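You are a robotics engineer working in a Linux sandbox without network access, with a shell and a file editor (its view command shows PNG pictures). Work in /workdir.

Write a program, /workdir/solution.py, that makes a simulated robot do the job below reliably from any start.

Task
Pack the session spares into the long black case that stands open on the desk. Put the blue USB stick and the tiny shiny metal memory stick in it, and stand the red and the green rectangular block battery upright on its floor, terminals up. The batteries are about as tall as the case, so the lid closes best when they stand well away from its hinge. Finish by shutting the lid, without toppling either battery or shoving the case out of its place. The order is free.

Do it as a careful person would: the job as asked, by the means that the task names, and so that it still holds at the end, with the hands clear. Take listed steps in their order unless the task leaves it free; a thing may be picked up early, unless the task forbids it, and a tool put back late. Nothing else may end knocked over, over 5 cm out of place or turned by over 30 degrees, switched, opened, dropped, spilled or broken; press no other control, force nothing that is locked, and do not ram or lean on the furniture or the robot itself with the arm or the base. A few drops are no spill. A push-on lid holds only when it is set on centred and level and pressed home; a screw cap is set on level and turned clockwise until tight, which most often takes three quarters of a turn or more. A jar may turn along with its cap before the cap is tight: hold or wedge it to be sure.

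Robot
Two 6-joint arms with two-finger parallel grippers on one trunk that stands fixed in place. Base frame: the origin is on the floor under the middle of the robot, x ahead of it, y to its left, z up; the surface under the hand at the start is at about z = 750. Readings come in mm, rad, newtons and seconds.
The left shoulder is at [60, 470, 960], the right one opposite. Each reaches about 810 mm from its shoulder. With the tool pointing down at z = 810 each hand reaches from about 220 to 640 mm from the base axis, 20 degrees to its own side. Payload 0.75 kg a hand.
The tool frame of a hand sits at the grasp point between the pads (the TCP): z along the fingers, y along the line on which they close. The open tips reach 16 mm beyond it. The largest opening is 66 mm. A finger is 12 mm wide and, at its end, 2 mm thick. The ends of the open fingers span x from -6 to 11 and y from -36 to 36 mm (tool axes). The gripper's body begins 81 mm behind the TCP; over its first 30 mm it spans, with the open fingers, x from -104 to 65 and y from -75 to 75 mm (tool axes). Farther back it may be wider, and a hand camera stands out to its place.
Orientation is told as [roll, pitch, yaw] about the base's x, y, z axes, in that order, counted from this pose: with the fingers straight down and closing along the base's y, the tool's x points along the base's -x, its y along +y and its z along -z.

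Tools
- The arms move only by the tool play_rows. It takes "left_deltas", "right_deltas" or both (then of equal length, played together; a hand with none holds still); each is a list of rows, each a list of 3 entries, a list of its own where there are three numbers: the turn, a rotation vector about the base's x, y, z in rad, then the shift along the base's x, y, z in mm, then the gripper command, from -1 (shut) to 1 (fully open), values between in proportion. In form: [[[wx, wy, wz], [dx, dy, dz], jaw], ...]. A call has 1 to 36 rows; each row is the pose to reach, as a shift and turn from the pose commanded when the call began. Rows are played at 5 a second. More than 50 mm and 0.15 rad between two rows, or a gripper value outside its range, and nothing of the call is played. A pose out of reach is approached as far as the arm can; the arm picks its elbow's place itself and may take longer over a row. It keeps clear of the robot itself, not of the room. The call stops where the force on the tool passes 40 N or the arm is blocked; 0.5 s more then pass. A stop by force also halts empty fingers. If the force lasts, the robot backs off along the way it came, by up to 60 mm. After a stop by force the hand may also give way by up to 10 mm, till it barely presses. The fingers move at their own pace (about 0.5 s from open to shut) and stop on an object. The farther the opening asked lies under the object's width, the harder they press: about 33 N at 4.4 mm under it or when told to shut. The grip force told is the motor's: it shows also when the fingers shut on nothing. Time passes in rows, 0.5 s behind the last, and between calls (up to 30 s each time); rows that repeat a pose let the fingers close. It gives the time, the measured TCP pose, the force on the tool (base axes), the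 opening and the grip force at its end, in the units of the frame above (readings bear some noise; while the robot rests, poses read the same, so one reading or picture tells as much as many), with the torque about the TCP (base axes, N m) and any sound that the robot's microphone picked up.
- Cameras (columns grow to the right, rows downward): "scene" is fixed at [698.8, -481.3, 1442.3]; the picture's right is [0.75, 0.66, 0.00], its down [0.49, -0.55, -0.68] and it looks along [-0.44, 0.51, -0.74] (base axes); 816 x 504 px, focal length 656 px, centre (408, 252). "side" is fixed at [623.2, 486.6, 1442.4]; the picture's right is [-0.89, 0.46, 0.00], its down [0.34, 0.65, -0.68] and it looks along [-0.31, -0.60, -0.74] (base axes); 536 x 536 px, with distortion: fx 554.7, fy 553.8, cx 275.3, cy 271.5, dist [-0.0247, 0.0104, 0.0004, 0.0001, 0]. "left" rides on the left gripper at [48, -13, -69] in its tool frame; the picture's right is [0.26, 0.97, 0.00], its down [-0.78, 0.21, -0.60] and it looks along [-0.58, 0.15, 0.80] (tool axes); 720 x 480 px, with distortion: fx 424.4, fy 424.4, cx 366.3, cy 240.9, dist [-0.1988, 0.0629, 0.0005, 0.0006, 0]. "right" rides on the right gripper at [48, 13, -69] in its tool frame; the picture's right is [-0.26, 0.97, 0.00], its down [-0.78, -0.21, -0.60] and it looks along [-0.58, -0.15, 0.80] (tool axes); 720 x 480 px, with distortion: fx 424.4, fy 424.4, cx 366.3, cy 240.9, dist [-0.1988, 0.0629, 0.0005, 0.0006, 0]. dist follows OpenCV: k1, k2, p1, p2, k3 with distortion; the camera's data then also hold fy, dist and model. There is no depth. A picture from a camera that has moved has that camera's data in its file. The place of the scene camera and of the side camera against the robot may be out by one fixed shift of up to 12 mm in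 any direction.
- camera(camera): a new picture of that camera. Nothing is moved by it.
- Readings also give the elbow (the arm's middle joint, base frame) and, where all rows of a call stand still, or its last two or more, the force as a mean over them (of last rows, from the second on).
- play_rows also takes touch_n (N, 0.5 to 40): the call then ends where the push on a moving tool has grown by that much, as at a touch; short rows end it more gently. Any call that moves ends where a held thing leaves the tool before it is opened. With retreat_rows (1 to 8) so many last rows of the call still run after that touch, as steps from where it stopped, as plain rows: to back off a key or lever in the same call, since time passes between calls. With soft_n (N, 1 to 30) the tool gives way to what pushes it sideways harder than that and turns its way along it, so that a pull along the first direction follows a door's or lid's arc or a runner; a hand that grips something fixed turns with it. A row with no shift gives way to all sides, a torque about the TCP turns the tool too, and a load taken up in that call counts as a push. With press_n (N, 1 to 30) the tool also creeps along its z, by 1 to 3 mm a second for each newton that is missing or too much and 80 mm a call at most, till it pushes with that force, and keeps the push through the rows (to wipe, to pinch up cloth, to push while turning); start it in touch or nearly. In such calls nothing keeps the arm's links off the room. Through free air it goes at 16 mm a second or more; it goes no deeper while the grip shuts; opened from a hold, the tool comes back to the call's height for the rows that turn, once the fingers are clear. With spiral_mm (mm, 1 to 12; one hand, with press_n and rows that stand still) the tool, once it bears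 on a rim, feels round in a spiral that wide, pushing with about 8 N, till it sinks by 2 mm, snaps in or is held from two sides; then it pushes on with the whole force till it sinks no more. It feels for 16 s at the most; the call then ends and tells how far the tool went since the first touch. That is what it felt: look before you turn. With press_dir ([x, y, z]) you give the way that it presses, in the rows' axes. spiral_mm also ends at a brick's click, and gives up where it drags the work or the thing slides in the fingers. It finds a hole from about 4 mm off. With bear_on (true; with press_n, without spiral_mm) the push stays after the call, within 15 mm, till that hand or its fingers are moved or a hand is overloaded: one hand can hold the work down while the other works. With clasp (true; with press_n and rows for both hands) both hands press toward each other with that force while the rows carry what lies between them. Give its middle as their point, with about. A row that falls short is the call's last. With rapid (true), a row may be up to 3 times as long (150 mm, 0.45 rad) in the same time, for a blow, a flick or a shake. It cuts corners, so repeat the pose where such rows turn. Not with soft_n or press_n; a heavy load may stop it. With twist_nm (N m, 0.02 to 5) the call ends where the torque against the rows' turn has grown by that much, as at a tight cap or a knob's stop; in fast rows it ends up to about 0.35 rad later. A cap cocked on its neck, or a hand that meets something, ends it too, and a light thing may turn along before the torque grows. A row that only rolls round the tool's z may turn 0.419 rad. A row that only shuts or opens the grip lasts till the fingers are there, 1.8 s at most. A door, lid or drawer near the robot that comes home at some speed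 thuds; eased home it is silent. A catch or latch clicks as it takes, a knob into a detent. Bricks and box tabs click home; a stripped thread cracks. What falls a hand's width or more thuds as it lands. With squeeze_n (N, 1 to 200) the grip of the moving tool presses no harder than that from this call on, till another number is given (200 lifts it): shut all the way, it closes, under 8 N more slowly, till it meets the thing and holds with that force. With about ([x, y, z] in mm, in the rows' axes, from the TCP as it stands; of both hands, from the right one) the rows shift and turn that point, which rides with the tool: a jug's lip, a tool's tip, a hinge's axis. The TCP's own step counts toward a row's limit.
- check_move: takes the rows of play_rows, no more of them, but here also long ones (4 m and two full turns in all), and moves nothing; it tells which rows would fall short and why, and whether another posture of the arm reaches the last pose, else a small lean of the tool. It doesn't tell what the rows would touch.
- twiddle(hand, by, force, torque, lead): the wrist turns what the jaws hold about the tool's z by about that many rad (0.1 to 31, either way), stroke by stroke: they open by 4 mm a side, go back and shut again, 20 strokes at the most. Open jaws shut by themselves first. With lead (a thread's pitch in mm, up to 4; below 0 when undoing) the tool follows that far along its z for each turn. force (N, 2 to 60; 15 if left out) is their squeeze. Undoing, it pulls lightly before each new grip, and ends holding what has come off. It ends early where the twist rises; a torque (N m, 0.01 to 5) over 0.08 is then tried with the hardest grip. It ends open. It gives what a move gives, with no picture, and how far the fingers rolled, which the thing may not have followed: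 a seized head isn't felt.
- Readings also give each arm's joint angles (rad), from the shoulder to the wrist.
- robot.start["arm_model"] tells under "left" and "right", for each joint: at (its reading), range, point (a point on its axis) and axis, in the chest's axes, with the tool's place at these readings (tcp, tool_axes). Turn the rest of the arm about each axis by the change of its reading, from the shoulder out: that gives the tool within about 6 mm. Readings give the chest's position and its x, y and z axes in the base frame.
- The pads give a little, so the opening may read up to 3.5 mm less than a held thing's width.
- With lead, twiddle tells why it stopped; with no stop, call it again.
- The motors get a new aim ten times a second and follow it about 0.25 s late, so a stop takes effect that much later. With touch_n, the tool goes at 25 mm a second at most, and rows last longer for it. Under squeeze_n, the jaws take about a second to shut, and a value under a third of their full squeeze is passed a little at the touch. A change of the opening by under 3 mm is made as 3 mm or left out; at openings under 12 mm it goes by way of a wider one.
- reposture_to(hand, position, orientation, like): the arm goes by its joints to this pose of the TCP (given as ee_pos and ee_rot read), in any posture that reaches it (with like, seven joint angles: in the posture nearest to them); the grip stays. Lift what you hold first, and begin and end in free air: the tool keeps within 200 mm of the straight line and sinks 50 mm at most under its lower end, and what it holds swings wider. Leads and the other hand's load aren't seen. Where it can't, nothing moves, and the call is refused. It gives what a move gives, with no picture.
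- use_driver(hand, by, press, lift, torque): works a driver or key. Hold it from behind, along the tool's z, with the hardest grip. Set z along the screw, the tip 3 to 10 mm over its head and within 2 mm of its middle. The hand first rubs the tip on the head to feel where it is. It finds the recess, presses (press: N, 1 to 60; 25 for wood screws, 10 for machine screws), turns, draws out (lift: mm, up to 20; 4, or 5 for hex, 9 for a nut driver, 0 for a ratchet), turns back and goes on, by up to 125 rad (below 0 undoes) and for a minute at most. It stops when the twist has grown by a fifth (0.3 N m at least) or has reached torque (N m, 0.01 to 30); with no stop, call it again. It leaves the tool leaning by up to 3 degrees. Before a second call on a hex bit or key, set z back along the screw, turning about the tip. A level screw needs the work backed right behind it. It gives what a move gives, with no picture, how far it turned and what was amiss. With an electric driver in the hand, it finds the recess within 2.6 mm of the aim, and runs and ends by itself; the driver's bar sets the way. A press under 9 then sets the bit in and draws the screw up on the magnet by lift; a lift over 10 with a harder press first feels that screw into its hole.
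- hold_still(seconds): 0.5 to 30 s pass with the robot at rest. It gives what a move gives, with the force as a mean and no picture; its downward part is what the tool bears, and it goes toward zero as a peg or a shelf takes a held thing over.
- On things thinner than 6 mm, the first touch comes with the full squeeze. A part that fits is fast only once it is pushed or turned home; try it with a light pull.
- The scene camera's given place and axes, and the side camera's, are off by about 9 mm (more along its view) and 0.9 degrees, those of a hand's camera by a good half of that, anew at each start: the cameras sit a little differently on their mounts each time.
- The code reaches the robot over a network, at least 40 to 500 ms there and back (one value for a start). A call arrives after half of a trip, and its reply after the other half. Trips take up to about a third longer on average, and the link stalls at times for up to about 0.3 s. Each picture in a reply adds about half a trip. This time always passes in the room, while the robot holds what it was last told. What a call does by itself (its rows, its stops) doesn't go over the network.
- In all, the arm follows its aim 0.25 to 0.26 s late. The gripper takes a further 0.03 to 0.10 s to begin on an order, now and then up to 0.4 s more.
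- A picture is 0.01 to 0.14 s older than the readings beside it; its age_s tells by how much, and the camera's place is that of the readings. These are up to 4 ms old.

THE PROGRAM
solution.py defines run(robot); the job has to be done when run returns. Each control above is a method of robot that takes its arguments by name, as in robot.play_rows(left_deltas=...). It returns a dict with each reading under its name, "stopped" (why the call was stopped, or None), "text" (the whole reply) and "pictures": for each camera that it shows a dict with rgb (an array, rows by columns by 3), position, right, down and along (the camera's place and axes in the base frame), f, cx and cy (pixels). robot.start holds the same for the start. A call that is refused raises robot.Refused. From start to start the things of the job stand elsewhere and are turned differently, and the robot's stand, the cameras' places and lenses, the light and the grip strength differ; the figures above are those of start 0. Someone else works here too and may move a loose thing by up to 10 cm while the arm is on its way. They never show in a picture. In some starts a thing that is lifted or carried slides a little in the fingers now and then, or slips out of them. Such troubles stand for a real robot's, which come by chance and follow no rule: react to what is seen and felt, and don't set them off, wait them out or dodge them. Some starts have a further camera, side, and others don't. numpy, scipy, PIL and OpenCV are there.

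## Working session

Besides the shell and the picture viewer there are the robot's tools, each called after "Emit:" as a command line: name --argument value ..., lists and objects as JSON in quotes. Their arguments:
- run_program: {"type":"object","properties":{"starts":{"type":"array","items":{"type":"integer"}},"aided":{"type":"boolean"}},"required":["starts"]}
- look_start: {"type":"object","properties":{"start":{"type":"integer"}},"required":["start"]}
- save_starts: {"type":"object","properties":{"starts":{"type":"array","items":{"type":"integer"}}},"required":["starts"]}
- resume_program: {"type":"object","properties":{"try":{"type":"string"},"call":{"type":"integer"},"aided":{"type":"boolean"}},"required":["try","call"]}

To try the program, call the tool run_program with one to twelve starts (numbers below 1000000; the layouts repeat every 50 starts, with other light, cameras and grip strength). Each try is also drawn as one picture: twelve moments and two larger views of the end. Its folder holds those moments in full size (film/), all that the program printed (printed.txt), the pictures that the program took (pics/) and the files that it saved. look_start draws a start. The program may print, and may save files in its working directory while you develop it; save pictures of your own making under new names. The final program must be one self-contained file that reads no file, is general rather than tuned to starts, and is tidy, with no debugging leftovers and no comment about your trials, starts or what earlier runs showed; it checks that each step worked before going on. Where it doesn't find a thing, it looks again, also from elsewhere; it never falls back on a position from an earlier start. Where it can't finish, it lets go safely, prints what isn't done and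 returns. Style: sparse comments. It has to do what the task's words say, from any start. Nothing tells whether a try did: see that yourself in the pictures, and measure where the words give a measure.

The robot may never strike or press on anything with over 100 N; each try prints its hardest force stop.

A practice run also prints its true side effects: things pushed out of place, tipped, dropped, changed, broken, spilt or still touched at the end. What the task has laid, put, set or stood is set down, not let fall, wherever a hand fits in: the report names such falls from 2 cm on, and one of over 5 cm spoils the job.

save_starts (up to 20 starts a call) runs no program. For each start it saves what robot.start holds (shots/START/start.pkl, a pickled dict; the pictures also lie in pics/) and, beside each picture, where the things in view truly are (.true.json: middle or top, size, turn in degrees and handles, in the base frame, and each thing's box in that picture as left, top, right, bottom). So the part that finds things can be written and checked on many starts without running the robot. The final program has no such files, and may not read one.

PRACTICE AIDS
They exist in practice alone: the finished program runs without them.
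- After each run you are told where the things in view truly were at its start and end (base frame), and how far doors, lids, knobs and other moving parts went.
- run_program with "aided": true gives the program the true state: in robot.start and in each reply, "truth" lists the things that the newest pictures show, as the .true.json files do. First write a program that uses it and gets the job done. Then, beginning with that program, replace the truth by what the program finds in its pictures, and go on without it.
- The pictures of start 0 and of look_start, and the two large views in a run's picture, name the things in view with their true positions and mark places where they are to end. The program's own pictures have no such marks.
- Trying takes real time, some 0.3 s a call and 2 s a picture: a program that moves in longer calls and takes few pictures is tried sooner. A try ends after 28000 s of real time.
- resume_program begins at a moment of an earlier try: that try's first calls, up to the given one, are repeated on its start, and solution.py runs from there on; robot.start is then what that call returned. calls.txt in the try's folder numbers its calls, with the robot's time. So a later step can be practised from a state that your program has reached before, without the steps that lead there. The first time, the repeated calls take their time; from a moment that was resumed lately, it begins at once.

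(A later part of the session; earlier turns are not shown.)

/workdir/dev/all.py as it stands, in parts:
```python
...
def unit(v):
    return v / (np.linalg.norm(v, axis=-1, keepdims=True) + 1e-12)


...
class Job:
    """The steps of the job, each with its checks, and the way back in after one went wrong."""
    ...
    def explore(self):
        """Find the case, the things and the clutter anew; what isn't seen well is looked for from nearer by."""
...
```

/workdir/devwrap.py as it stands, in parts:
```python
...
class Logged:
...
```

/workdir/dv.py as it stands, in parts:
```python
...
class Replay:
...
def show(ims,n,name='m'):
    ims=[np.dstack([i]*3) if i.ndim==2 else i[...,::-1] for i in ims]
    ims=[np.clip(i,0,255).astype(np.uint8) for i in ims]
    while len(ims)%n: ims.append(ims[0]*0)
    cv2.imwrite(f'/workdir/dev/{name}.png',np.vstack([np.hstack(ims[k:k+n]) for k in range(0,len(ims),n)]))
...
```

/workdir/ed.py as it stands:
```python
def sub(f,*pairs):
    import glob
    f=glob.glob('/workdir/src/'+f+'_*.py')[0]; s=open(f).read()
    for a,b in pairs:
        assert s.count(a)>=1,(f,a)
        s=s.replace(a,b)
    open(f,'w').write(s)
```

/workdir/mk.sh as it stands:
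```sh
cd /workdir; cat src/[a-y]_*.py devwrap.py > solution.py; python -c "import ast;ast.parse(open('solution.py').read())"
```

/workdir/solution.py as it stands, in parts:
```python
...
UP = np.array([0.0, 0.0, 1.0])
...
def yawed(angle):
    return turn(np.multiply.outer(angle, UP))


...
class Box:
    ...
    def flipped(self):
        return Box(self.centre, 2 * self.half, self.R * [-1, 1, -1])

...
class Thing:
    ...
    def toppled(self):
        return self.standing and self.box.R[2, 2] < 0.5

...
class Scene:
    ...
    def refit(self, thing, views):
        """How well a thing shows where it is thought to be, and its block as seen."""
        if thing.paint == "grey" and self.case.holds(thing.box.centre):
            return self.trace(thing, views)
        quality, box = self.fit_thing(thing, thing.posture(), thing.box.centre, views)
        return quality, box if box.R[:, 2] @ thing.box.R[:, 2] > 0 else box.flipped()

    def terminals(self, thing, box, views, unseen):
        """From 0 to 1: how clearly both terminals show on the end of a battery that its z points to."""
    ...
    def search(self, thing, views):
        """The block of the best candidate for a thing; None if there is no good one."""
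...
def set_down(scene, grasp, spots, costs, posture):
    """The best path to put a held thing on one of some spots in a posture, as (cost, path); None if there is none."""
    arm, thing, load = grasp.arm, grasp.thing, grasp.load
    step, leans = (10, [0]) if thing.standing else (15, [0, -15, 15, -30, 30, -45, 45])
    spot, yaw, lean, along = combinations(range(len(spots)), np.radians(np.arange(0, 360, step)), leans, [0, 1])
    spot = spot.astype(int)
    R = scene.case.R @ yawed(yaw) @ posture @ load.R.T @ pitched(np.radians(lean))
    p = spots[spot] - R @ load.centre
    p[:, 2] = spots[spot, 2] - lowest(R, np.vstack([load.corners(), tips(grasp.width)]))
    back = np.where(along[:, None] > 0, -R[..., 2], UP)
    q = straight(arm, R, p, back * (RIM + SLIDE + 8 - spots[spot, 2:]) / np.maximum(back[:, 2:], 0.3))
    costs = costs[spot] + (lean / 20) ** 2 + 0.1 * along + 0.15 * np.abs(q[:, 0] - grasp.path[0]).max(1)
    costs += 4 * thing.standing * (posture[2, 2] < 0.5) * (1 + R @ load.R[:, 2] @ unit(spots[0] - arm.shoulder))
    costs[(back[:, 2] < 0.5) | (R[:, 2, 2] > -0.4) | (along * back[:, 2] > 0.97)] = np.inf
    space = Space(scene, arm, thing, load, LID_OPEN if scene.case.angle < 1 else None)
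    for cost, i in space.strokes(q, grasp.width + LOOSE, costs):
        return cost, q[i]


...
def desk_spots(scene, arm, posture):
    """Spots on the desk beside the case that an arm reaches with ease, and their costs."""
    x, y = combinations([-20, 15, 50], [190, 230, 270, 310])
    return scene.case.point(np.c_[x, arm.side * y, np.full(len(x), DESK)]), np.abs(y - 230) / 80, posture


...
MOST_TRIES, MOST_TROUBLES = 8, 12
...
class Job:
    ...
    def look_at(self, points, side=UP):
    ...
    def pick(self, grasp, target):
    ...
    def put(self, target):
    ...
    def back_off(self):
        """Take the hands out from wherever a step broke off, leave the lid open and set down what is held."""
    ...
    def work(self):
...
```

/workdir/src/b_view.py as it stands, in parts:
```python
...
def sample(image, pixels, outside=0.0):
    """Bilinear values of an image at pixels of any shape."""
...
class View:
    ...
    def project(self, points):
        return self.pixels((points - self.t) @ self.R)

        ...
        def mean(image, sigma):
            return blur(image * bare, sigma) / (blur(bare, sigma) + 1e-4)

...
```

```bash
cd /workdir; sh mk.sh; grep -v "watch\|terminals\|find \|true-est \[\|T usb\|confirm" runs/026_start173/out.txt | awk '/choose the red/{p=1} p' | cut -c1-130 | head -40; grep -v "watch\|terminals\|find \|true-est \[\|T usb\|confirm" runs/026_start102/out.txt | awk '/choose the red/{p=1} p' | cut -c1-130 | head -32
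```

```text
247 643s choose the red battery True 1.00 ((7.78 1.50 left False))
254 669s at grasp [ 1.   0.3 -0.1] 1.33 34.00
255 672s      T block [-50.8 220.1 775. ] -149.00 11 true-est 
255 672s gap 16.60 18.00
264 689s down [-0.2 -0.4  2.8] (-5.70 5.00 3.80) 6.61 16.60
265 696s put [-14.2  40.1 779. ]
266 699s      T block [-11.7  39.8 779. ] 169.00 0 true-est 
267 705s choose the green battery True 1.00 ()
267 705s choose the green battery True 0.40 ()
267 705s choose the green battery False 1.00 ((0.98 0.96 left False))
275 725s at grasp [-0.2  0.8  0.2] 0.84 42.00
276 727s      T block [-25.1 177.6 774. ] 58.00 0 true-est 
276 727s gap 25.30 26.00
280 737s down [ 1.5  0.4 -1. ] (-3.50 2.30 6.00) 0.01 25.30
281 740s put [-20.  229.9 774. ]
283 746s choose the green battery True 1.00 ()
283 746s choose the green battery True 0.40 ()
283 746s choose the green battery False 1.00 ((0.79 0.52 left False))
289 764s at grasp [ 0.3 -0.7  0.9] 0.40 34.00
290 766s      T block [-15.  229.8 774. ] 61.00 0 true-est 
290 766s gap 16.30 18.00
295 779s down [ 1.5 -0.5  1.7] (5.20 -2.80 4.40) 0.18 16.30
296 781s put [-20.1 229.9 774. ]
298 787s choose the green battery True 1.00 ()
298 787s choose the green battery True 0.40 ()
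298 787s choose the green battery False 1.00 ((0.41 0.33 left False))
307 808s at grasp [-0.2  2.5 -2.2] 0.23 34.00
308 810s      T block [-13.9 225.8 775. ] 99.00 0 true-est 
308 810s gap 16.30 18.00
315 824s down [-0.3 -1.3 -1.3] (-3.70 2.40 6.10) 0.07 16.30
316 826s put [-20.1 229.9 774. ]
318 832s choose the green battery True 1.00 ()
318 832s choose the green battery True 0.40 ()
318 832s choose the green battery False 1.00 ((0.41 0.33 left False))
325 851s at grasp [ 0.9 -0.3  1. ] 0.20 34.00
326 854s      T block [-14.  227.8 774. ] 98.00 0 true-est 
326 854s gap 16.30 18.00
330 864s down [ 2.  -2.6  0.9] (2.40 -0.40 6.30) 0.11 16.30
331 866s put [-20.1 229.9 774. ]
333 872s choose the green battery True 1.00 ()
141 324s choose the red battery True 1.00 ((4.32 0.44 left False))
148 338s at grasp [-0.2 -0.6 -0.7] 0.32 34.00
149 340s      T block [ 20.9 173.8 775. ] 109.00 0 true-est 
149 340s gap 16.50 18.00
155 352s      T (microphone case lid 113.70)
155 352s down [ 1.2 -0.2 -0.6] (-9.50 14.60 4.80) 3.58 16.50
156 354s put [-14.  30. 779.]
158 361s choose the green battery True 1.00 ((8.86 4.64 left False) (9.56 4.13 left True))
165 378s at grasp [-0.1  0.4 -1.3] 4.26 42.00
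166 380s      T block [148.9 149.3 774. ] 37.00 0 true-est 
166 380s gap 25.50 26.00
167 384s TROUBLE there is no room for the green battery
173 396s down [ 0.3 -1.5  2.1] (3.50 0.10 5.90) 0.12 25.50
174 398s put [ 49.8 229.8 774. ]
193 424s shows [0 1 1 1 1 1 1 1 0 0 1 1]
193 424s case [438.8 -52.   -0.8 112.9] 18.45
193 424s choose the green battery True 1.00 ((4.23 0.36 left False))
199 442s at grasp [-0.5 -0.5  0.2] 0.18 34.00
200 444s      T block [ 49.1 225.9 774. ] 7.00 0 true-est 
200 444s gap 16.50 18.00
209 459s      T (436.00 -55.00 776.00 -92.00)
209 459s down [ 0.2 -2.5  3.5] (-0.20 0.50 12.10) 4.13 16.50
210 461s      T (microphone case lid 114.30)
210 461s put [-10.2  79.9 779. ]
222 499s      T (microphone case lid 32.00)
223 502s      T (microphone case lid 7.40)
224 505s      T (microphone case lid 1.10)
225 509s      T memor [  1.3 -10.  757. ] -1.00 0 true-est 
225 509s      T block [-13.   28.6 779. ] 179.00 0 true-est 
225 509s      T block [-11.6  75.6 779. ] -91.00 0 true-est 
225 509s      T (microphone case lid 1.00)
225 509s      T (436.00 -54.00 776.00 -92.00)
```

Emit:
run_program --starts '[125]' --aided true

```text
start 125: the program ran to its end; ended at 411 s after 152 calls; force stops 0; side effects: none; picture: runs/029_start125/film.png
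truly, at the start (base frame, mm): usb stick middle [545.0, -266.0, 754.0], turned -129.0 degrees; microphone case inside top [430.0, 0.0, 755.0], turned -90.0 degrees; memory stick middle [391.0, -145.0, 752.0], turned 145.0 degrees; block battery middle [411.0, 192.0, 774.0], turned 21.0 degrees; block battery middle [586.0, 113.0, 774.0], turned 26.0 degrees; microphone case lid middle [505.0, 0.0, 848.0], turned to 115.0 degrees (shut 0.0, open 115.0); microphone case middle [430.0, 0.0, 776.0], turned -90.0 degrees; left control key middle [438.0, -928.0, 758.0], slid to -0.0 (shut 0.0, open 2.0); function key middle [438.0, -951.0, 758.0], slid to -0.0 (shut 0.0, open 2.0); caps lock key middle [475.0, -931.0, 759.0], slid to -0.0 (shut 0.0, open 2.0); tab key middle [494.0, -929.0, 760.0], slid to -0.0 (shut 0.0, open 2.0); accent key middle [512.0, -925.0, 761.0], slid to -0.0 (shut 0.0, open 2.0); left alt key middle [437.0, -975.0, 758.0], slid to -0.0 (shut 0.0, open 2.0); microfibre cloth middle [520.0, -549.0, 753.0], its own corners [[355.0, -380.0, 753.0], [353.0, -703.0, 754.0], [676.0, -711.0, 753.0], [678.0, -388.0, 755.0]], 100% lying open; percussion shaker middle [665.0, 185.0, 805.0], turned -90.0 degrees; one key middle [512.0, -943.0, 761.0], slid to -0.0 (shut 0.0, open 2.0)
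truly, at the end (base frame, mm): microphone case lid middle [429.0, 1.0, 806.0], turned to 1.2 degrees (shut 0.0, open 115.0); microfibre cloth middle [520.0, -549.0, 753.0], its own corners [[355.0, -380.0, 753.0], [353.0, -703.0, 754.0], [676.0, -711.0, 753.0], [678.0, -388.0, 755.0]], 100% lying open; cassette middle [655.0, 290.0, 755.0], turned -96.0 degrees; cassette middle [670.0, 420.0, 755.0], turned -86.0 degrees; mug middle [675.0, 570.0, 797.0], turned 50.0 degrees; percussion shaker middle [665.0, 185.0, 805.0], turned -90.0 degrees; microphone case middle [431.0, 1.0, 776.0], turned -90.0 degrees
truly, parts that move: microphone case lid turns from 0 (shut) to 115 (open) degrees: 115 at the start, 1.1 to 115 on the way, 1.2 at the end; left control key slides from 0 (shut) to 2 (open) mm: -0 at the start, -0 to -0 on the way, -0 at the end; function key slides from 0 (shut) to 2 (open) mm: -0 at the start, -0 to -0 on the way, -0 at the end; caps lock key slides from 0 (shut) to 2 (open) mm: -0 at the start, -0 to -0 on the way, -0 at the end; tab key slides from 0 (shut) to 2 (open) mm: -0 at the start, -0 to -0 on the way, -0 at the end; accent key slides from 0 (shut) to 2 (open) mm: -0 at the start, -0 to -0 on the way, -0 at the end; left alt key slides from 0 (shut) to 2 (open) mm: -0 at the start, -0 to -0 on the way, -0 at the end; one key slides from 0 (shut) to 2 (open) mm: -0 at the start, -0 to -0 on the way, -0 at the end
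Starting over: the USB stick is not where it was
```

View /workdir/runs/028_start125/film.png

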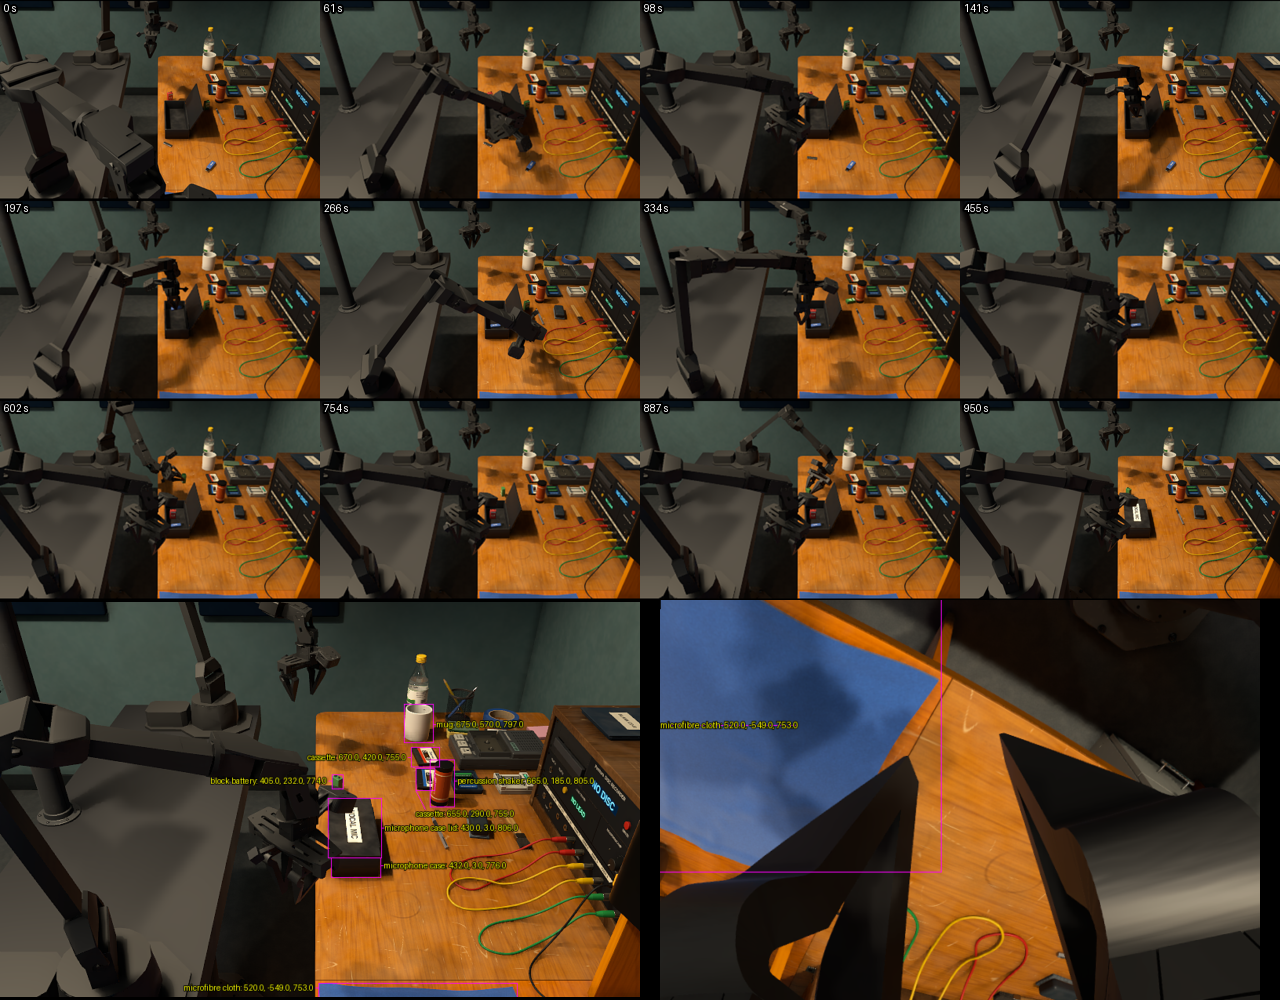

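```bash
cd /workdir; ls runs/028_start125 | head; sed -n '1,3p' runs/028_start125/calls.txt | cut -c1-200; grep -n "stopped\|left the" runs/028_start125/calls.txt | cut -c1-200; ls runs/028_start125/pics | grep png | tr '\n' ' ' | sed 's/.png//g'
```

```text
calls.txt
film
film.png
pics
printed.txt
solution.py
1 5.3 s play_rows
2 5.7 s camera
3 6.4 s camera
000_left 000_right 000_scene 000_side 003_left 004_right 007_left 008_right 010_left 011_right 014_left 015_right 018_left 019_right 020_scene 021_side 024_right 028_right 032_left 033_right 036_left 037_right 039_left 040_right 043_left 044_right 048_left 049_right 050_scene 051_side 054_right 057_right 069_scene 070_side 080_right 084_right 099_scene 100_side 107_left 110_left 117_scene 118_side 126_scene 127_side 133_left 136_left 150_left 151_right 153_left 154_right 156_left 157_right 159_left 160_right 163_left 164_right 165_scene 166_side 168_left 170_left 174_left 177_left 180_left 192_left 193_right 196_left 197_right 199_left 200_right 202_left 203_right 205_left 206_right 208_scene 209_side 211_left 213_left 217_left 220_left 223_left 241_left 243_left 247_left 250_left 268_left 270_left 274_left 277_left 289_left 291_left 295_left 298_left 314_left 316_left 319_left 322_left 337_left 339_left 343_left 346_left 361_left 365_scene 366_side 374_left 375_right 376_scene 377_side 
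```

```bash
cd /workdir; cat > pq.py <<'EOF'
import sys,glob,cv2,numpy as np
ims=[]
for a in sys.argv[2:]:
    run,idx=a.split(':')
    for i in idx.split(','):
        f=glob.glob(f'runs/{run}/pics/{int(i):03d}_*.png')[0]; im=cv2.resize(cv2.imread(f),(360,240),interpolation=cv2.INTER_AREA); im=(255*(im/255.)**.7).astype(np.uint8)
        cv2.putText(im,i,(4,14),0,.5,(0,255,255)); ims.append(im)
n=int(sys.argv[1])
while len(ims)%n: ims.append(ims[0]*0)
cv2.imwrite('dev/m.png',np.vstack([np.hstack(ims[k:k+n]) for k in range(0,len(ims),n)]))
EOF
python pq.py 4 028_start125:133,168,170,177,211,213,220,241,243,250,268,270,277,289,337,346
```

```text
(no output)
```

View /workdir/dev/m.png

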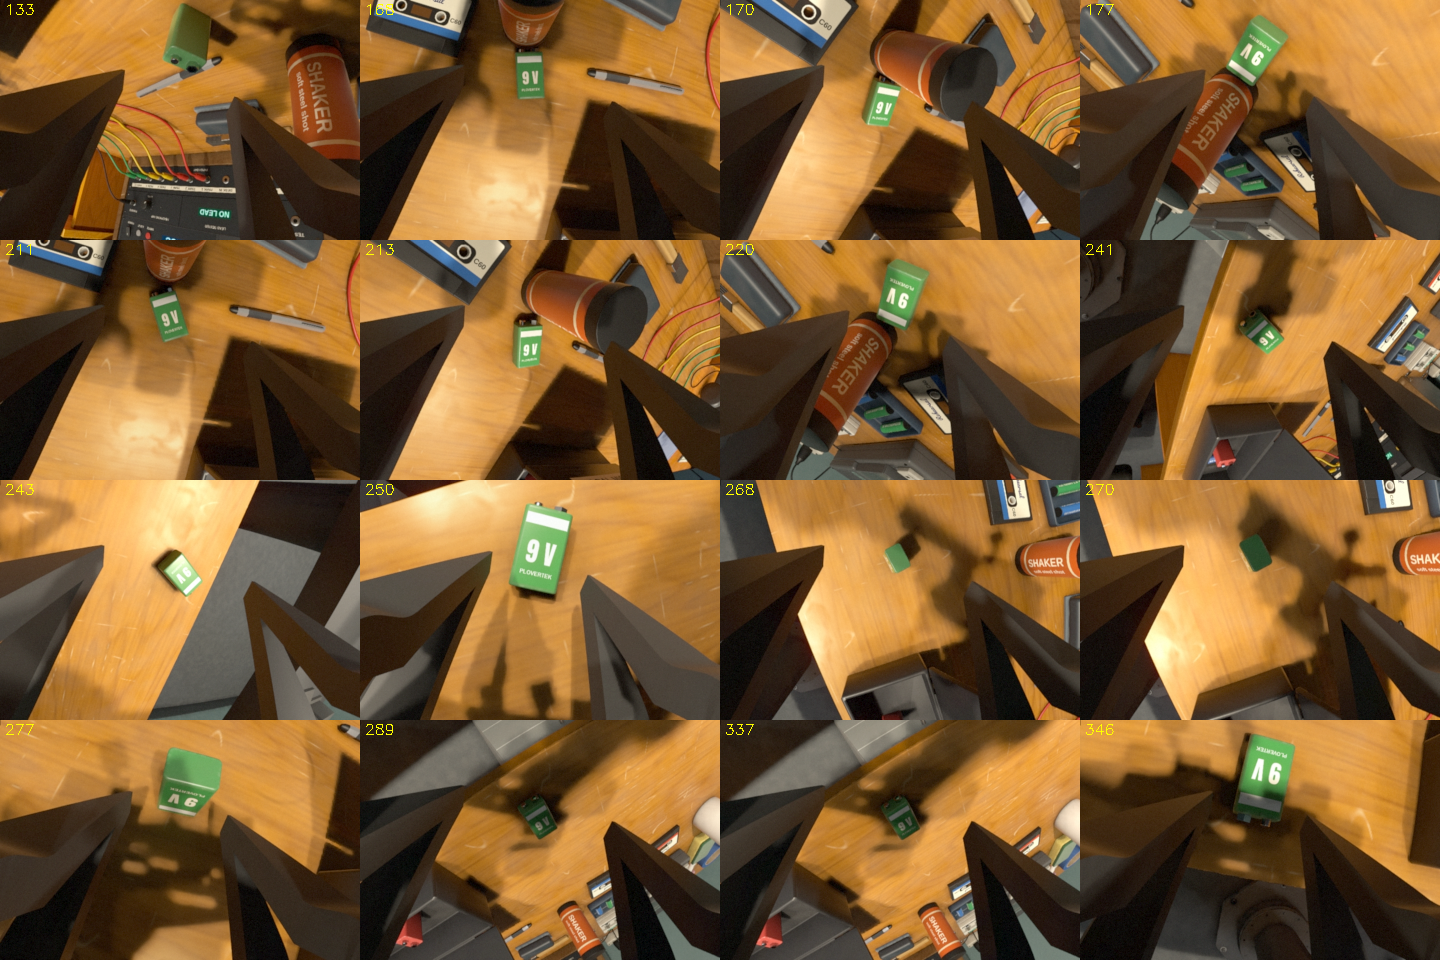

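```bash
cd /workdir; sed -n '/^def colours_of/,/^class View/p' src/b_view.py | head -60; cat > t30.py <<'EOF'
exec(open('dv.py').read())
def say(*a): pass
ims=[]
for run in ['029_start125','027_start223','026_start113']:
    job=Job(Replay(run)); sc=job.scene
    try: job.explore()
    except End: pass
    views=job.rig.calibration.views
    for th in sc.things[:2]:
        for s in (1,-1):
            b=th.box; n=s*b.R[:,1]
            z,x=np.mgrid[27:-27:-.5,-16:16:.5]; P=b.centre+np.stack([x,s*8.5+0*x,z],-1)@b.R.T
            c=[(unit(v.t-b.centre)@n/np.linalg.norm(v.t-b.centre),k) for k,v in enumerate(views) if hasattr(v,'clear') and sample(v.clear,v.project(P)).mean()>.9]
            for _,k in sorted(c)[::-1][:2]:
                ims.append(255*(sample(views[k].rgb,views[k].project(P))/255.)**.6)
show(ims,12)
EOF
OMP_NUM_THREADS=1 python t30.py
```

```text
def colours_of(rgb):
    logs = np.log(np.maximum(rgb, 0) + 3)
    return logs.mean(-1), logs[..., 0] - logs[..., 2], logs[..., 0] - logs[..., 1]


def tint_of(warm, red):
    """Wood, grey and blue lie on one curve of hues: how far off it a hue lies toward red, or below 0 toward green."""
    return red - np.interp(warm - red, [-0.6, 0, 0.5, 0.9, 1.3, 2], [-0.45, 0.02, 0.29, 0.46, 0.53, 0.57])


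def joints_of(reading, arm):
    return np.array(reading[arm.name + "_joint angles"])[arm.JOINTS]


def read_pose(reading, arm):
    R = Rotation.from_euler("xyz", reading[arm.name + "_ee_rot"]).as_matrix() @ DOWNWARD
    return R, np.array(reading[arm.name + "_ee_pos"], float)


def match_grain(a, b, reach, twist=0.0):
    """Rays of two views to the same spots of the desk, with the weight of each match."""
    half = 20
    first = a.grain.astype(np.float32)
    second = cv2.copyMakeBorder(b.grain.astype(np.float32), *[reach] * 4, cv2.BORDER_CONSTANT) + 0.01
    shared = cv2.blur((a.bare & b.bare).astype(np.float32), (2 * half, 2 * half))
    spots = np.argwhere(shared[2 * half:-2 * half:half, 2 * half:-2 * half:half] > 0.6) * half + 2 * half
    found = []
    for i, j in spots[::1 + len(spots) // 160]:
        warp = cv2.getRotationMatrix2D((float(j), float(i)), twist, 1) - [[0, 0, j - half], [0, 0, i - half]]
        patch = cv2.warpAffine(first, warp, (2 * half + 1,) * 2)
        score = cv2.matchTemplate(second[i - half:i + half + 2 * reach + 1, j - half:j + half + 2 * reach + 1],
                                  patch, cv2.TM_CCORR_NORMED)
        _, peak, _, (x, y) = cv2.minMaxLoc(score)
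        if peak < 0.35 or not (0 < x < 2 * reach and 0 < y < 2 * reach):
            continue
        n = score[y - 1:y + 2, x - 1:x + 2].astype(float)
        mixed = (n[2, 0] + n[0, 2] - n[2, 2] - n[0, 0]) / 4
        sharp = np.array([[2 * peak - n[2, 1] - n[0, 1], mixed], [mixed, 2 * peak - n[1, 2] - n[1, 0]]])
        if np.linalg.eigvalsh(sharp)[0] < 0.006:
            continue
        shift = np.linalg.solve(sharp, [(n[2, 1] - n[0, 1]) / 2, (n[1, 2] - n[1, 0]) / 2])
        if np.abs(shift).max() < 1.2:
            found.append([i, j, *(shift + [i + y - reach, j + x - reach]), *np.linalg.cholesky(sharp).T.ravel()])
    if len(found) < 9:
        return None
    found = np.array(found)
    mapping, good = cv2.findHomography(found[:, :2], found[:, 2:4], cv2.RANSAC, 1.5 + reach / 30)
    if mapping is None or good.sum() < max(9 + reach // 12, 0.3 * len(found)):
        return None
    if np.abs(mapping[:2, :2] - np.eye(2)).max() > 0.9:
        return None
    found = found[good.ravel() > 0]
    rays = [(np.c_[spot + MAP_ORIGIN, np.full(len(spot), DESK)] - view.grain_pose[1]) @ view.grain_pose[0]
            for view, spot in ((a, found[:, :2]), (b, found[:, 2:4]))]
    return rays[0], rays[1], 4 * found[:, 4:].reshape(-1, 2, 2)


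class Calibration:
    """Finds the errors of the arms and cameras from the desk's grain and the fingertips in the pictures."""
```

View /workdir/dev/m.png

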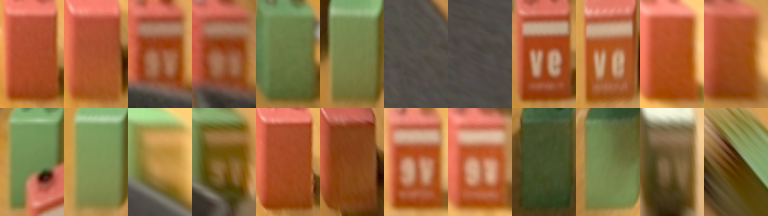

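```bash
cd /workdir; cat > /tmp/e.py <<'EOF'
from ed import sub
sub('d',("self.box, self.packed, self.doubtful, self.tries = None, False, False, 0",
 "self.box, self.tries = None, 0\n        self.packed = self.tumbled = self.doubtful = False"))
sub('f',
("""                thing.box = scene.search(thing, views)
        lead =""","""                thing.box = scene.search(thing, views)
            thing.doubtful = thing.tumbled = thing.tumbled or bool(thing.box) and thing.toppled()
        lead ="""),
("""        thing.box = ends[np.argmax(scores)]
""","""        # only the top of a standing battery leaves no doubt
        thing.box, thing.doubtful = ends[np.argmax(scores)], abs(thing.box.R[2, 2]) < 0.5
"""),
("        thing.doubtful |= thing.toppled()\n",""),
("                    thing.doubtful = True\n","                    thing.tumbled = True\n"),
("MOST_TRIES, MOST_TROUBLES = 8, 12","MOST_TRIES, MOST_TROUBLES = 12, 14"),
("thing.tries <= MOST_TRIES / 2 and","thing.tries < 5 and"),
("thing.tries += 3\n","thing.tries += 5\n"),
("waiting[0].tries += 4\n","waiting[0].tries += 6\n"),
)
EOF
PYTHONPATH=/workdir python /tmp/e.py
cat > exp_lying.py <<'EOF'

FAVOUR=None
def run(robot):
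    global LOGGED,FAVOUR
    LOGGED=Logged(robot); job=Job(LOGGED); sc=job.scene; rng=np.random.default_rng(int(abs(robot.start['left_ee_pos'][0])*10)); data=[]
    try:
        job.explore(); arm=job.arms[0]
        for thing,k in zip(sorted(sc.things[:2],key=lambda t:t.box.centre[0]),rng.permutation([1,1+(rng.random()<.6)])):
            for n in range(5):
                FAVOUR=None if n==0 else yawed(rng.uniform(0,6.3))[0]
                spots,costs,posture=desk_spots(sc,arm,thing.postures[k]); target=spots,rng.uniform(0,3,len(costs)),posture
                plan=job.plan(thing,arm,target)
                if not plan: say('NOPLAN'); break
                job.pick(plan[1],target); job.put(target); FAVOUR=None
                top=job.look_at([thing.box.centre]); q,thing.box=sc.refit(thing,top)
                d=dict(name=thing.name,k=k,box=thing.box,top=top,case=sc.case)
                for e,box in enumerate([thing.box,thing.box.flipped()]):
                    for up in (1.1,0.4):
                        d[e,up]=job.look_at([box.centre+box.R[:,2]*box.half[2]],unit(box.R[:,2]+up*UP))
                say('SAMPLE',thing.name,k,thing.box.R[:,2],[[sc.terminals(thing,box,d[e,up],.15) for e,box in enumerate([thing.box,thing.box.flipped()])] for up in (1.1,.4)])
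                for key in d:
                    if isinstance(d[key],list): d[key]=[{a:b for a,b in vars(v).items() if a in('rgb','R','t','clear','depth','paints','lens','name','f','centre','dist','matrix') or np.size(b)<20 and a not in('arm','reading')} for v in d[key]]
                data.append(d); pickle.dump([{k:(vars(v) if isinstance(v,(Box,Case)) else v) for k,v in d.items()} for d in data],open('lying.pkl','wb'))
    except Exception: say(traceback.format_exc())
    FAVOUR=None
    say('WORK'); job.back_off(); job.work()
EOF
cat src/[a-y]_*.py devwrap.py exp_lying.py | sed 's/(1 + R @ load.R\[:, 2\] @ unit(spots\[0\] - arm.shoulder))/(1 + R @ load.R[:, 2] @ (unit(spots[0] - arm.shoulder) if FAVOUR is None else FAVOUR)) * (1 if FAVOUR is None else 5)/' > solution.py; grep -c FAVOUR solution.py; sed -n '/^class View/,/^def colours_of/p' src/b_view.py | head -60
```

```text
6
class View:
    """One picture, with the best known pose of its camera."""

    def __init__(self, name, picture, reading, arm=None):
        self.name, self.arm = name, arm
        self.rgb = np.ascontiguousarray(picture["rgb"], np.uint8)
        self.focal = np.array([picture["f"], picture.get("fy", picture["f"])], float)
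        self.centre = np.array([picture["cx"], picture["cy"]], float)
        self.dist = np.array(picture.get("dist", np.zeros(5)), float)
        self.read_R = proper(np.array([picture["right"], picture["down"], picture["along"]], float).T)
        self.read_t = np.array(picture["position"], float)
        self.R, self.t = self.read_R, self.read_t
        self.reading = reading
        if arm:
            self.q, self.gap = joints_of(reading, arm), reading[name + "_finger_gap"]
            self.tool_R, self.tool_p = read_pose(reading, arm)
        self.sort_colours()

    def pixels(self, local):
        """Pixels of points in the camera's own axes; far off the picture where they can't be seen."""
        depth = np.maximum(local[..., 2], 1e-3)
        x, y = local[..., 0] / depth, local[..., 1] / depth
        r2 = np.minimum(x * x + y * y, 2.5)
        k1, k2, p1, p2, k3 = self.dist
        k = 1 + r2 * (k1 + r2 * (k2 + r2 * k3))
        x, y = np.clip(x, -5, 5), np.clip(y, -5, 5)
        bent = [x * k + 2 * p1 * x * y + p2 * (r2 + 2 * x * x), y * k + p1 * (r2 + 2 * y * y) + 2 * p2 * x * y]
        return np.stack(bent, -1) * self.focal + self.centre

    def project(self, points):
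        return self.pixels((points - self.t) @ self.R)

    def rays(self, pixels):
        K = np.array([[self.focal[0], 0, self.centre[0]], [0, self.focal[1], self.centre[1]], [0, 0, 1]])
        pixels = np.array(pixels, float).reshape(-1, 1, 2)
        flat = cv2.undistortPointsIter(pixels, K, self.dist, None, None, (3, 30, 1e-8))
        return np.c_[flat.reshape(-1, 2), np.ones(len(flat))] @ self.R.T

    def reach(self, z):
        """The depth at which each line of sight comes down to a level."""
        return (z - self.t[2]) / np.minimum(self.sight[..., 2], -1e-3)

    def sort_colours(self):
        """How much each pixel is of each paint."""
        light, warm, red = colours_of(blur(self.rgb.astype(np.float32), 0.9))
        tint = tint_of(warm, red)
        wood = np.interp(light, [1.5, 2.4, 4.3, 4.9, 5.15, 5.55], [0.8, 1.45, 1.4, 1.05, 0.72, 0.22])
        paints = {"red": ramp(tint - np.interp(light, [2.4, 3.0, 3.4], [0.6, 0.2, 0.05]), 0.03, 0.33),
                  "green": ramp(-tint - np.interp(light, [1.5, 2.4, 4.7, 5.0], [0.3, 0, 0, 0.18]), 0.05, 0.27),
                  "blue": ramp(-warm, 0.0, 0.28) * ramp(light, 2.0, 2.8),
                  "pale": ramp(warm / wood, 0.9, 0.4)}
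        paints["grey"] = paints["pale"] * ramp(np.max([paints[name] for name in COLOURS], axis=0), 1, 0.4)
        paints["black"] = (paints["grey"] + ramp(light, 4.9, 2.9)) / 2
        self.paints = {name: (255 * paint).astype(np.uint8) for name, paint in paints.items()}
        white = np.maximum(ramp(light, 4.8, 5.15) * paints["pale"], ramp(self.rgb.min(-1), 120.0, 170.0))
        small, wide = (disk(4), np.ones((65, 65))) if self.arm else (disk(2), np.ones((9, 9)))
        for name in COLOURS:
            glare = np.uint8(cv2.morphologyEx(self.paints[name], cv2.MORPH_CLOSE, wide) * white)
            self.paints[name] = cv2.morphologyEx(np.maximum(self.paints[name], glare), cv2.MORPH_CLOSE, small)
```

```bash
cd /workdir; sed -i "s/if a in('rgb','R','t','clear','depth','paints','lens','name','f','centre','dist','matrix') or np.size(b)<20 and a not in('arm','reading')}/if a in('rgb','R','t','clear','depth','name','focal','centre','dist')}/" exp_lying.py; cat > mkexp.sh <<'EOF'
cd /workdir; cat src/[a-y]_*.py devwrap.py exp_lying.py | sed 's/(1 + R @ load.R\[:, 2\] @ unit(spots\[0\] - arm.shoulder))/(1 + R @ load.R[:, 2] @ (unit(spots[0] - arm.shoulder) if FAVOUR is None else FAVOUR)) * (1 if FAVOUR is None else 5)/' > solution.py
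EOF
sh mkexp.sh
```

```text
(no output)
```

Emit:
run_program --starts '[176,183,184,160]' --aided true

```text
start 176: the program ran to its end; ended at 339 s after 131 calls; force stops 0; side effects: none; picture: runs/030_start176/film.png
truly, at the start (base frame, mm): usb stick middle [388.0, -191.0, 754.0], turned 14.0 degrees; microphone case inside top [430.0, -50.0, 755.0], turned -90.0 degrees; memory stick middle [525.0, -363.0, 752.0], turned -151.0 degrees; block battery middle [368.0, 183.0, 774.0], turned -150.0 degrees; block battery middle [468.0, 199.0, 774.0], turned -97.0 degrees; microphone case lid middle [505.0, -50.0, 848.0], turned to 115.0 degrees (shut 0.0, open 115.0); microphone case middle [430.0, -50.0, 776.0], turned -90.0 degrees
truly, at the end (base frame, mm): microphone case lid middle [428.0, -49.0, 806.0], turned to 1.3 degrees (shut 0.0, open 115.0); microfibre cloth middle [521.0, -599.0, 753.0], its own corners [[355.0, -429.0, 753.0], [353.0, -753.0, 754.0], [676.0, -761.0, 753.0], [678.0, -438.0, 755.0]], 100% lying open; microphone case middle [430.0, -49.0, 776.0], turned -90.0 degrees; cassette middle [670.0, 370.0, 755.0], turned -86.0 degrees; mug middle [675.0, 520.0, 797.0], turned 50.0 degrees; cassette middle [655.0, 240.0, 755.0], turned -96.0 degrees
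truly, parts that move: microphone case lid turns from 0 (shut) to 115 (open) degrees: 115 at the start, 1.2 to 115 on the way, 1.3 at the end; tape stop key slides from 0 (shut) to 4 (open) mm: -0 at the start, -0 to -0 on the way, -0 at the end

start 183: the program ran to its end; ended at 587 s after 236 calls; force stops 0; side effects: none; picture: runs/030_start183/film.png
truly, at the start (base frame, mm): usb stick middle [506.0, -340.0, 754.0], turned -168.0 degrees; microphone case inside top [480.0, 0.0, 755.0], turned -90.0 degrees; memory stick middle [554.0, -256.0, 752.0], turned 96.0 degrees; block battery middle [482.0, 182.0, 774.0], turned 150.0 degrees; block battery middle [584.0, 180.0, 774.0], turned 21.0 degrees; microphone case lid middle [555.0, 0.0, 848.0], turned to 115.0 degrees (shut 0.0, open 115.0); microphone case middle [480.0, 0.0, 776.0], turned -90.0 degrees
truly, at the end (base frame, mm): microphone case lid middle [478.0, -2.0, 806.0], turned to 1.1 degrees (shut 0.0, open 115.0); microfibre cloth middle [570.0, -549.0, 753.0], its own corners [[405.0, -380.0, 753.0], [403.0, -703.0, 754.0], [726.0, -711.0, 753.0], [728.0, -388.0, 755.0]], 100% lying open; cassette middle [705.0, 290.0, 755.0], turned -96.0 degrees
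truly, parts that move: microphone case lid turns from 0 (shut) to 115 (open) degrees: 115 at the start, 1.1 to 115 on the way, 1.1 at the end; tape stop key slides from 0 (shut) to 4 (open) mm: -0 at the start, -0 to -0 on the way, -0 at the end; cassette lid turns from 0 (shut) to 100 (open) degrees: -0 at the start, -0 to -0 on the way, -0 at the end; tape rewind key slides from 0 (shut) to 4 (open) mm: -0 at the start, -0 to -0 on the way, -0 at the end

start 184: the program ran to its end; ended at 282 s after 139 calls; force stops 0; side effects: none; picture: runs/030_start184/film.png
truly, at the start (base frame, mm): usb stick middle [431.0, -256.0, 754.0], turned -94.0 degrees; microphone case inside top [430.0, 0.0, 755.0], turned -90.0 degrees; memory stick middle [485.0, -229.0, 752.0], turned -108.0 degrees; block battery middle [462.0, 181.0, 774.0], turned 111.0 degrees; block battery middle [573.0, 191.0, 774.0], turned -26.0 degrees; microphone case lid middle [505.0, 0.0, 848.0], turned to 115.0 degrees (shut 0.0, open 115.0); microphone case middle [430.0, 0.0, 776.0], turned -90.0 degrees; percussion shaker middle [665.0, 185.0, 805.0], turned -90.0 degrees; touch stylus middle [640.0, 49.0, 754.0], turned -85.0 degrees; cassette middle [655.0, 290.0, 755.0], turned -96.0 degrees
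truly, at the end (base frame, mm): microphone case lid middle [428.0, 0.0, 806.0], turned to 1.0 degrees (shut 0.0, open 115.0); microfibre cloth middle [520.0, -549.0, 753.0], its own corners [[355.0, -380.0, 753.0], [353.0, -703.0, 754.0], [676.0, -711.0, 753.0], [678.0, -388.0, 755.0]], 100% lying open; cassette middle [655.0, 290.0, 755.0], turned -96.0 degrees; percussion shaker middle [665.0, 185.0, 805.0], turned -90.0 degrees; mug middle [675.0, 570.0, 797.0], turned 50.0 degrees; microphone case middle [430.0, 0.0, 776.0], turned -90.0 degrees
truly, parts that move: microphone case lid turns from 0 (shut) to 115 (open) degrees: 115 at the start, 1 to 115 on the way, 1 at the end

start 160: the program ran to its end; ended at 371 s after 163 calls; force stops 0; side effects: none; picture: runs/030_start160/film.png
truly, at the start (base frame, mm): usb stick middle [431.0, -199.0, 754.0], turned -8.0 degrees; microphone case inside top [480.0, -50.0, 755.0], turned -90.0 degrees; memory stick middle [468.0, -259.0, 752.0], turned -17.0 degrees; block battery middle [455.0, 126.0, 774.0], turned 26.0 degrees; block battery middle [597.0, 183.0, 774.0], turned 43.0 degrees; microphone case lid middle [555.0, -50.0, 848.0], turned to 115.0 degrees (shut 0.0, open 115.0); microphone case middle [480.0, -50.0, 776.0], turned -90.0 degrees
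truly, at the end (base frame, mm): microphone case lid middle [478.0, -51.0, 806.0], turned to 1.3 degrees (shut 0.0, open 115.0); microfibre cloth middle [571.0, -599.0, 753.0], its own corners [[405.0, -429.0, 753.0], [403.0, -753.0, 754.0], [726.0, -761.0, 753.0], [728.0, -438.0, 755.0]], 100% lying open; microphone case middle [480.0, -51.0, 776.0], turned -90.0 degrees; cassette middle [720.0, 370.0, 755.0], turned -86.0 degrees; mug middle [725.0, 520.0, 797.0], turned 50.0 degrees
truly, parts that move: microphone case lid turns from 0 (shut) to 115 (open) degrees: 115 at the start, 1.3 to 115 on the way, 1.3 at the end
Starting over: there is no room for the green battery
```

```bash
cd /workdir; grep -h "NOPLAN\|SAMPLE\|Trouble\|Error\|WORK\|ends\|TROUBLE" runs/030*/out.txt | cut -c1-150; grep -v "watch\|terminals\|find \|true-est \[\|T usb\|confirm" runs/030_start160/out.txt | awk '/choose the (red|green)/{p=1} p' | cut -c1-130 | head -24
```

```text
 17  19s NOPLAN
 17  19s NOPLAN
 17  19s WORK
102 232s TROUBLE there is no room for the green battery
 17  24s NOPLAN
 17  24s NOPLAN
 17  24s WORK
 17  21s NOPLAN
 42 116s SAMPLE the green battery 1 [-0.5  0.9 -0. ] ((0.24 0.15) (0.56 0.15))
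 70 188s SAMPLE the green battery 1 [0.5 0.9 0. ] ((0.25 0.15) (0.78 0.13))
    raise Trouble(self.reading["stopped"])
<run_path>.Trouble: stopped in row 12 (left hand): the held thing left the tool; the commanded pose is now the measured one
 78 205s WORK
169 415s ends (0.91 0.05)
192 476s ends (1.00 0.15)
 17  16s NOPLAN
 17  16s NOPLAN
 17  16s WORK
 73 171s choose the red battery True 1.00 ((7.10 0.76 left False))
 82 188s at grasp [-1.5  1.8 -2. ] 0.45 34.00
 83 190s      T block [-27. 180. 774.] 26.00 0 true-est 
 83 190s gap 16.60 18.00
 91 204s down [ 1.1 -1.6  2. ] (-17.30 26.60 3.00) 6.40 16.60
 92 206s put [ -6.   40.1 779. ]
 94 213s choose the green battery True 1.00 ((7.16 2.12 left False))
100 227s at grasp [-0.3  0.3  0.7] 1.98 39.99
101 229s      T block [118. 233. 774.] 27.00 0 true-est 
101 229s gap 16.60 18.00
102 232s TROUBLE there is no room for the green battery
107 243s down [ 1.1 -2.1 -0.5] (1.70 -2.80 5.30) 0.05 16.60
108 245s put [ 50.  230.1 774. ]
127 274s case [476.3 -51.7   0.2 115. ] 19.29
127 274s choose the green battery True 1.00 ((5.39 0.53 left False))
133 294s at grasp [ 0.3 -0.5 -0. ] 0.27 34.00
134 296s      T block [ 50. 229. 774.] 23.00 0 true-est 
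134 296s gap 16.60 18.00
140 309s down [ 0.2 -1.4 -0.5] (-1.60 1.80 4.20) 4.70 16.60
141 311s put [ -9.9  80.  779. ]
154 352s      T (microphone case lid 29.80)
155 356s      T (microphone case lid 6.60)
156 359s      T block [ -5.  38. 779.] 1.00 0 true-est 
156 359s      T (microphone case lid 1.30)
```

```bash
cd /workdir; grep -v "watch\|terminals\|find \|T usb" runs/030_start183/out.txt | awk '$1>=70 && $1<=80' | cut -c1-130 | head -14; python - <<'EOF'
s=open('exp_lying.py').read()
s=s.replace("            for n in range(5):\n","            thing.box=thing.box.flipped()\n            for n in range(5):\n")
s=s.replace("FAVOUR=None if n==0 else yawed(rng.uniform(0,6.3))[0]","FAVOUR=None if n==0 else yawed(rng.uniform(0,6.3))[0]\n                if n: thing.toppled=lambda:False")
s=s.replace("job.pick(plan[1],target); job.put(target); FAVOUR=None","job.pick(plan[1],target); job.put(target); FAVOUR=None; vars(thing).pop('toppled',0)\n                if n==0: thing.box=thing.box.flipped()")
s=s.replace("if not plan: say('NOPLAN'); break","if not plan: say('NOPLAN'); vars(thing).pop('toppled',0); break")
s=s.replace("    say('WORK');","    for t in sc.things: vars(t).pop('toppled',0)\n    say('WORK');")
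open('exp_lying.py','w').write(s)
EOF
sh mkexp.sh
```

```text
 70 188s SAMPLE the green battery 1 [0.5 0.9 0. ] ((0.25 0.15) (0.78 0.13))
 72 192s confirm the green battery 0.81 1.06
 75 196s confirm the green battery 0.68 0.00
 76 199s at grasp [ 0.1 -0.7  0.5] 1.30 42.00
 77 201s      T block [ 48. 309. 759.] 152.00 90 true-est 
 77 201s gap 25.40 26.00
 78 205s   !! stopped in row 12 (left hand): the held thing left the tool; the commanded pose is now the measured one None
 78 205s      T block [ 93. 322. 763.] 140.00 90 true-est [ 31.2 -18.2 -49.1]
 78 205s Traceback (most recent call last):
 78 205s WORK
```

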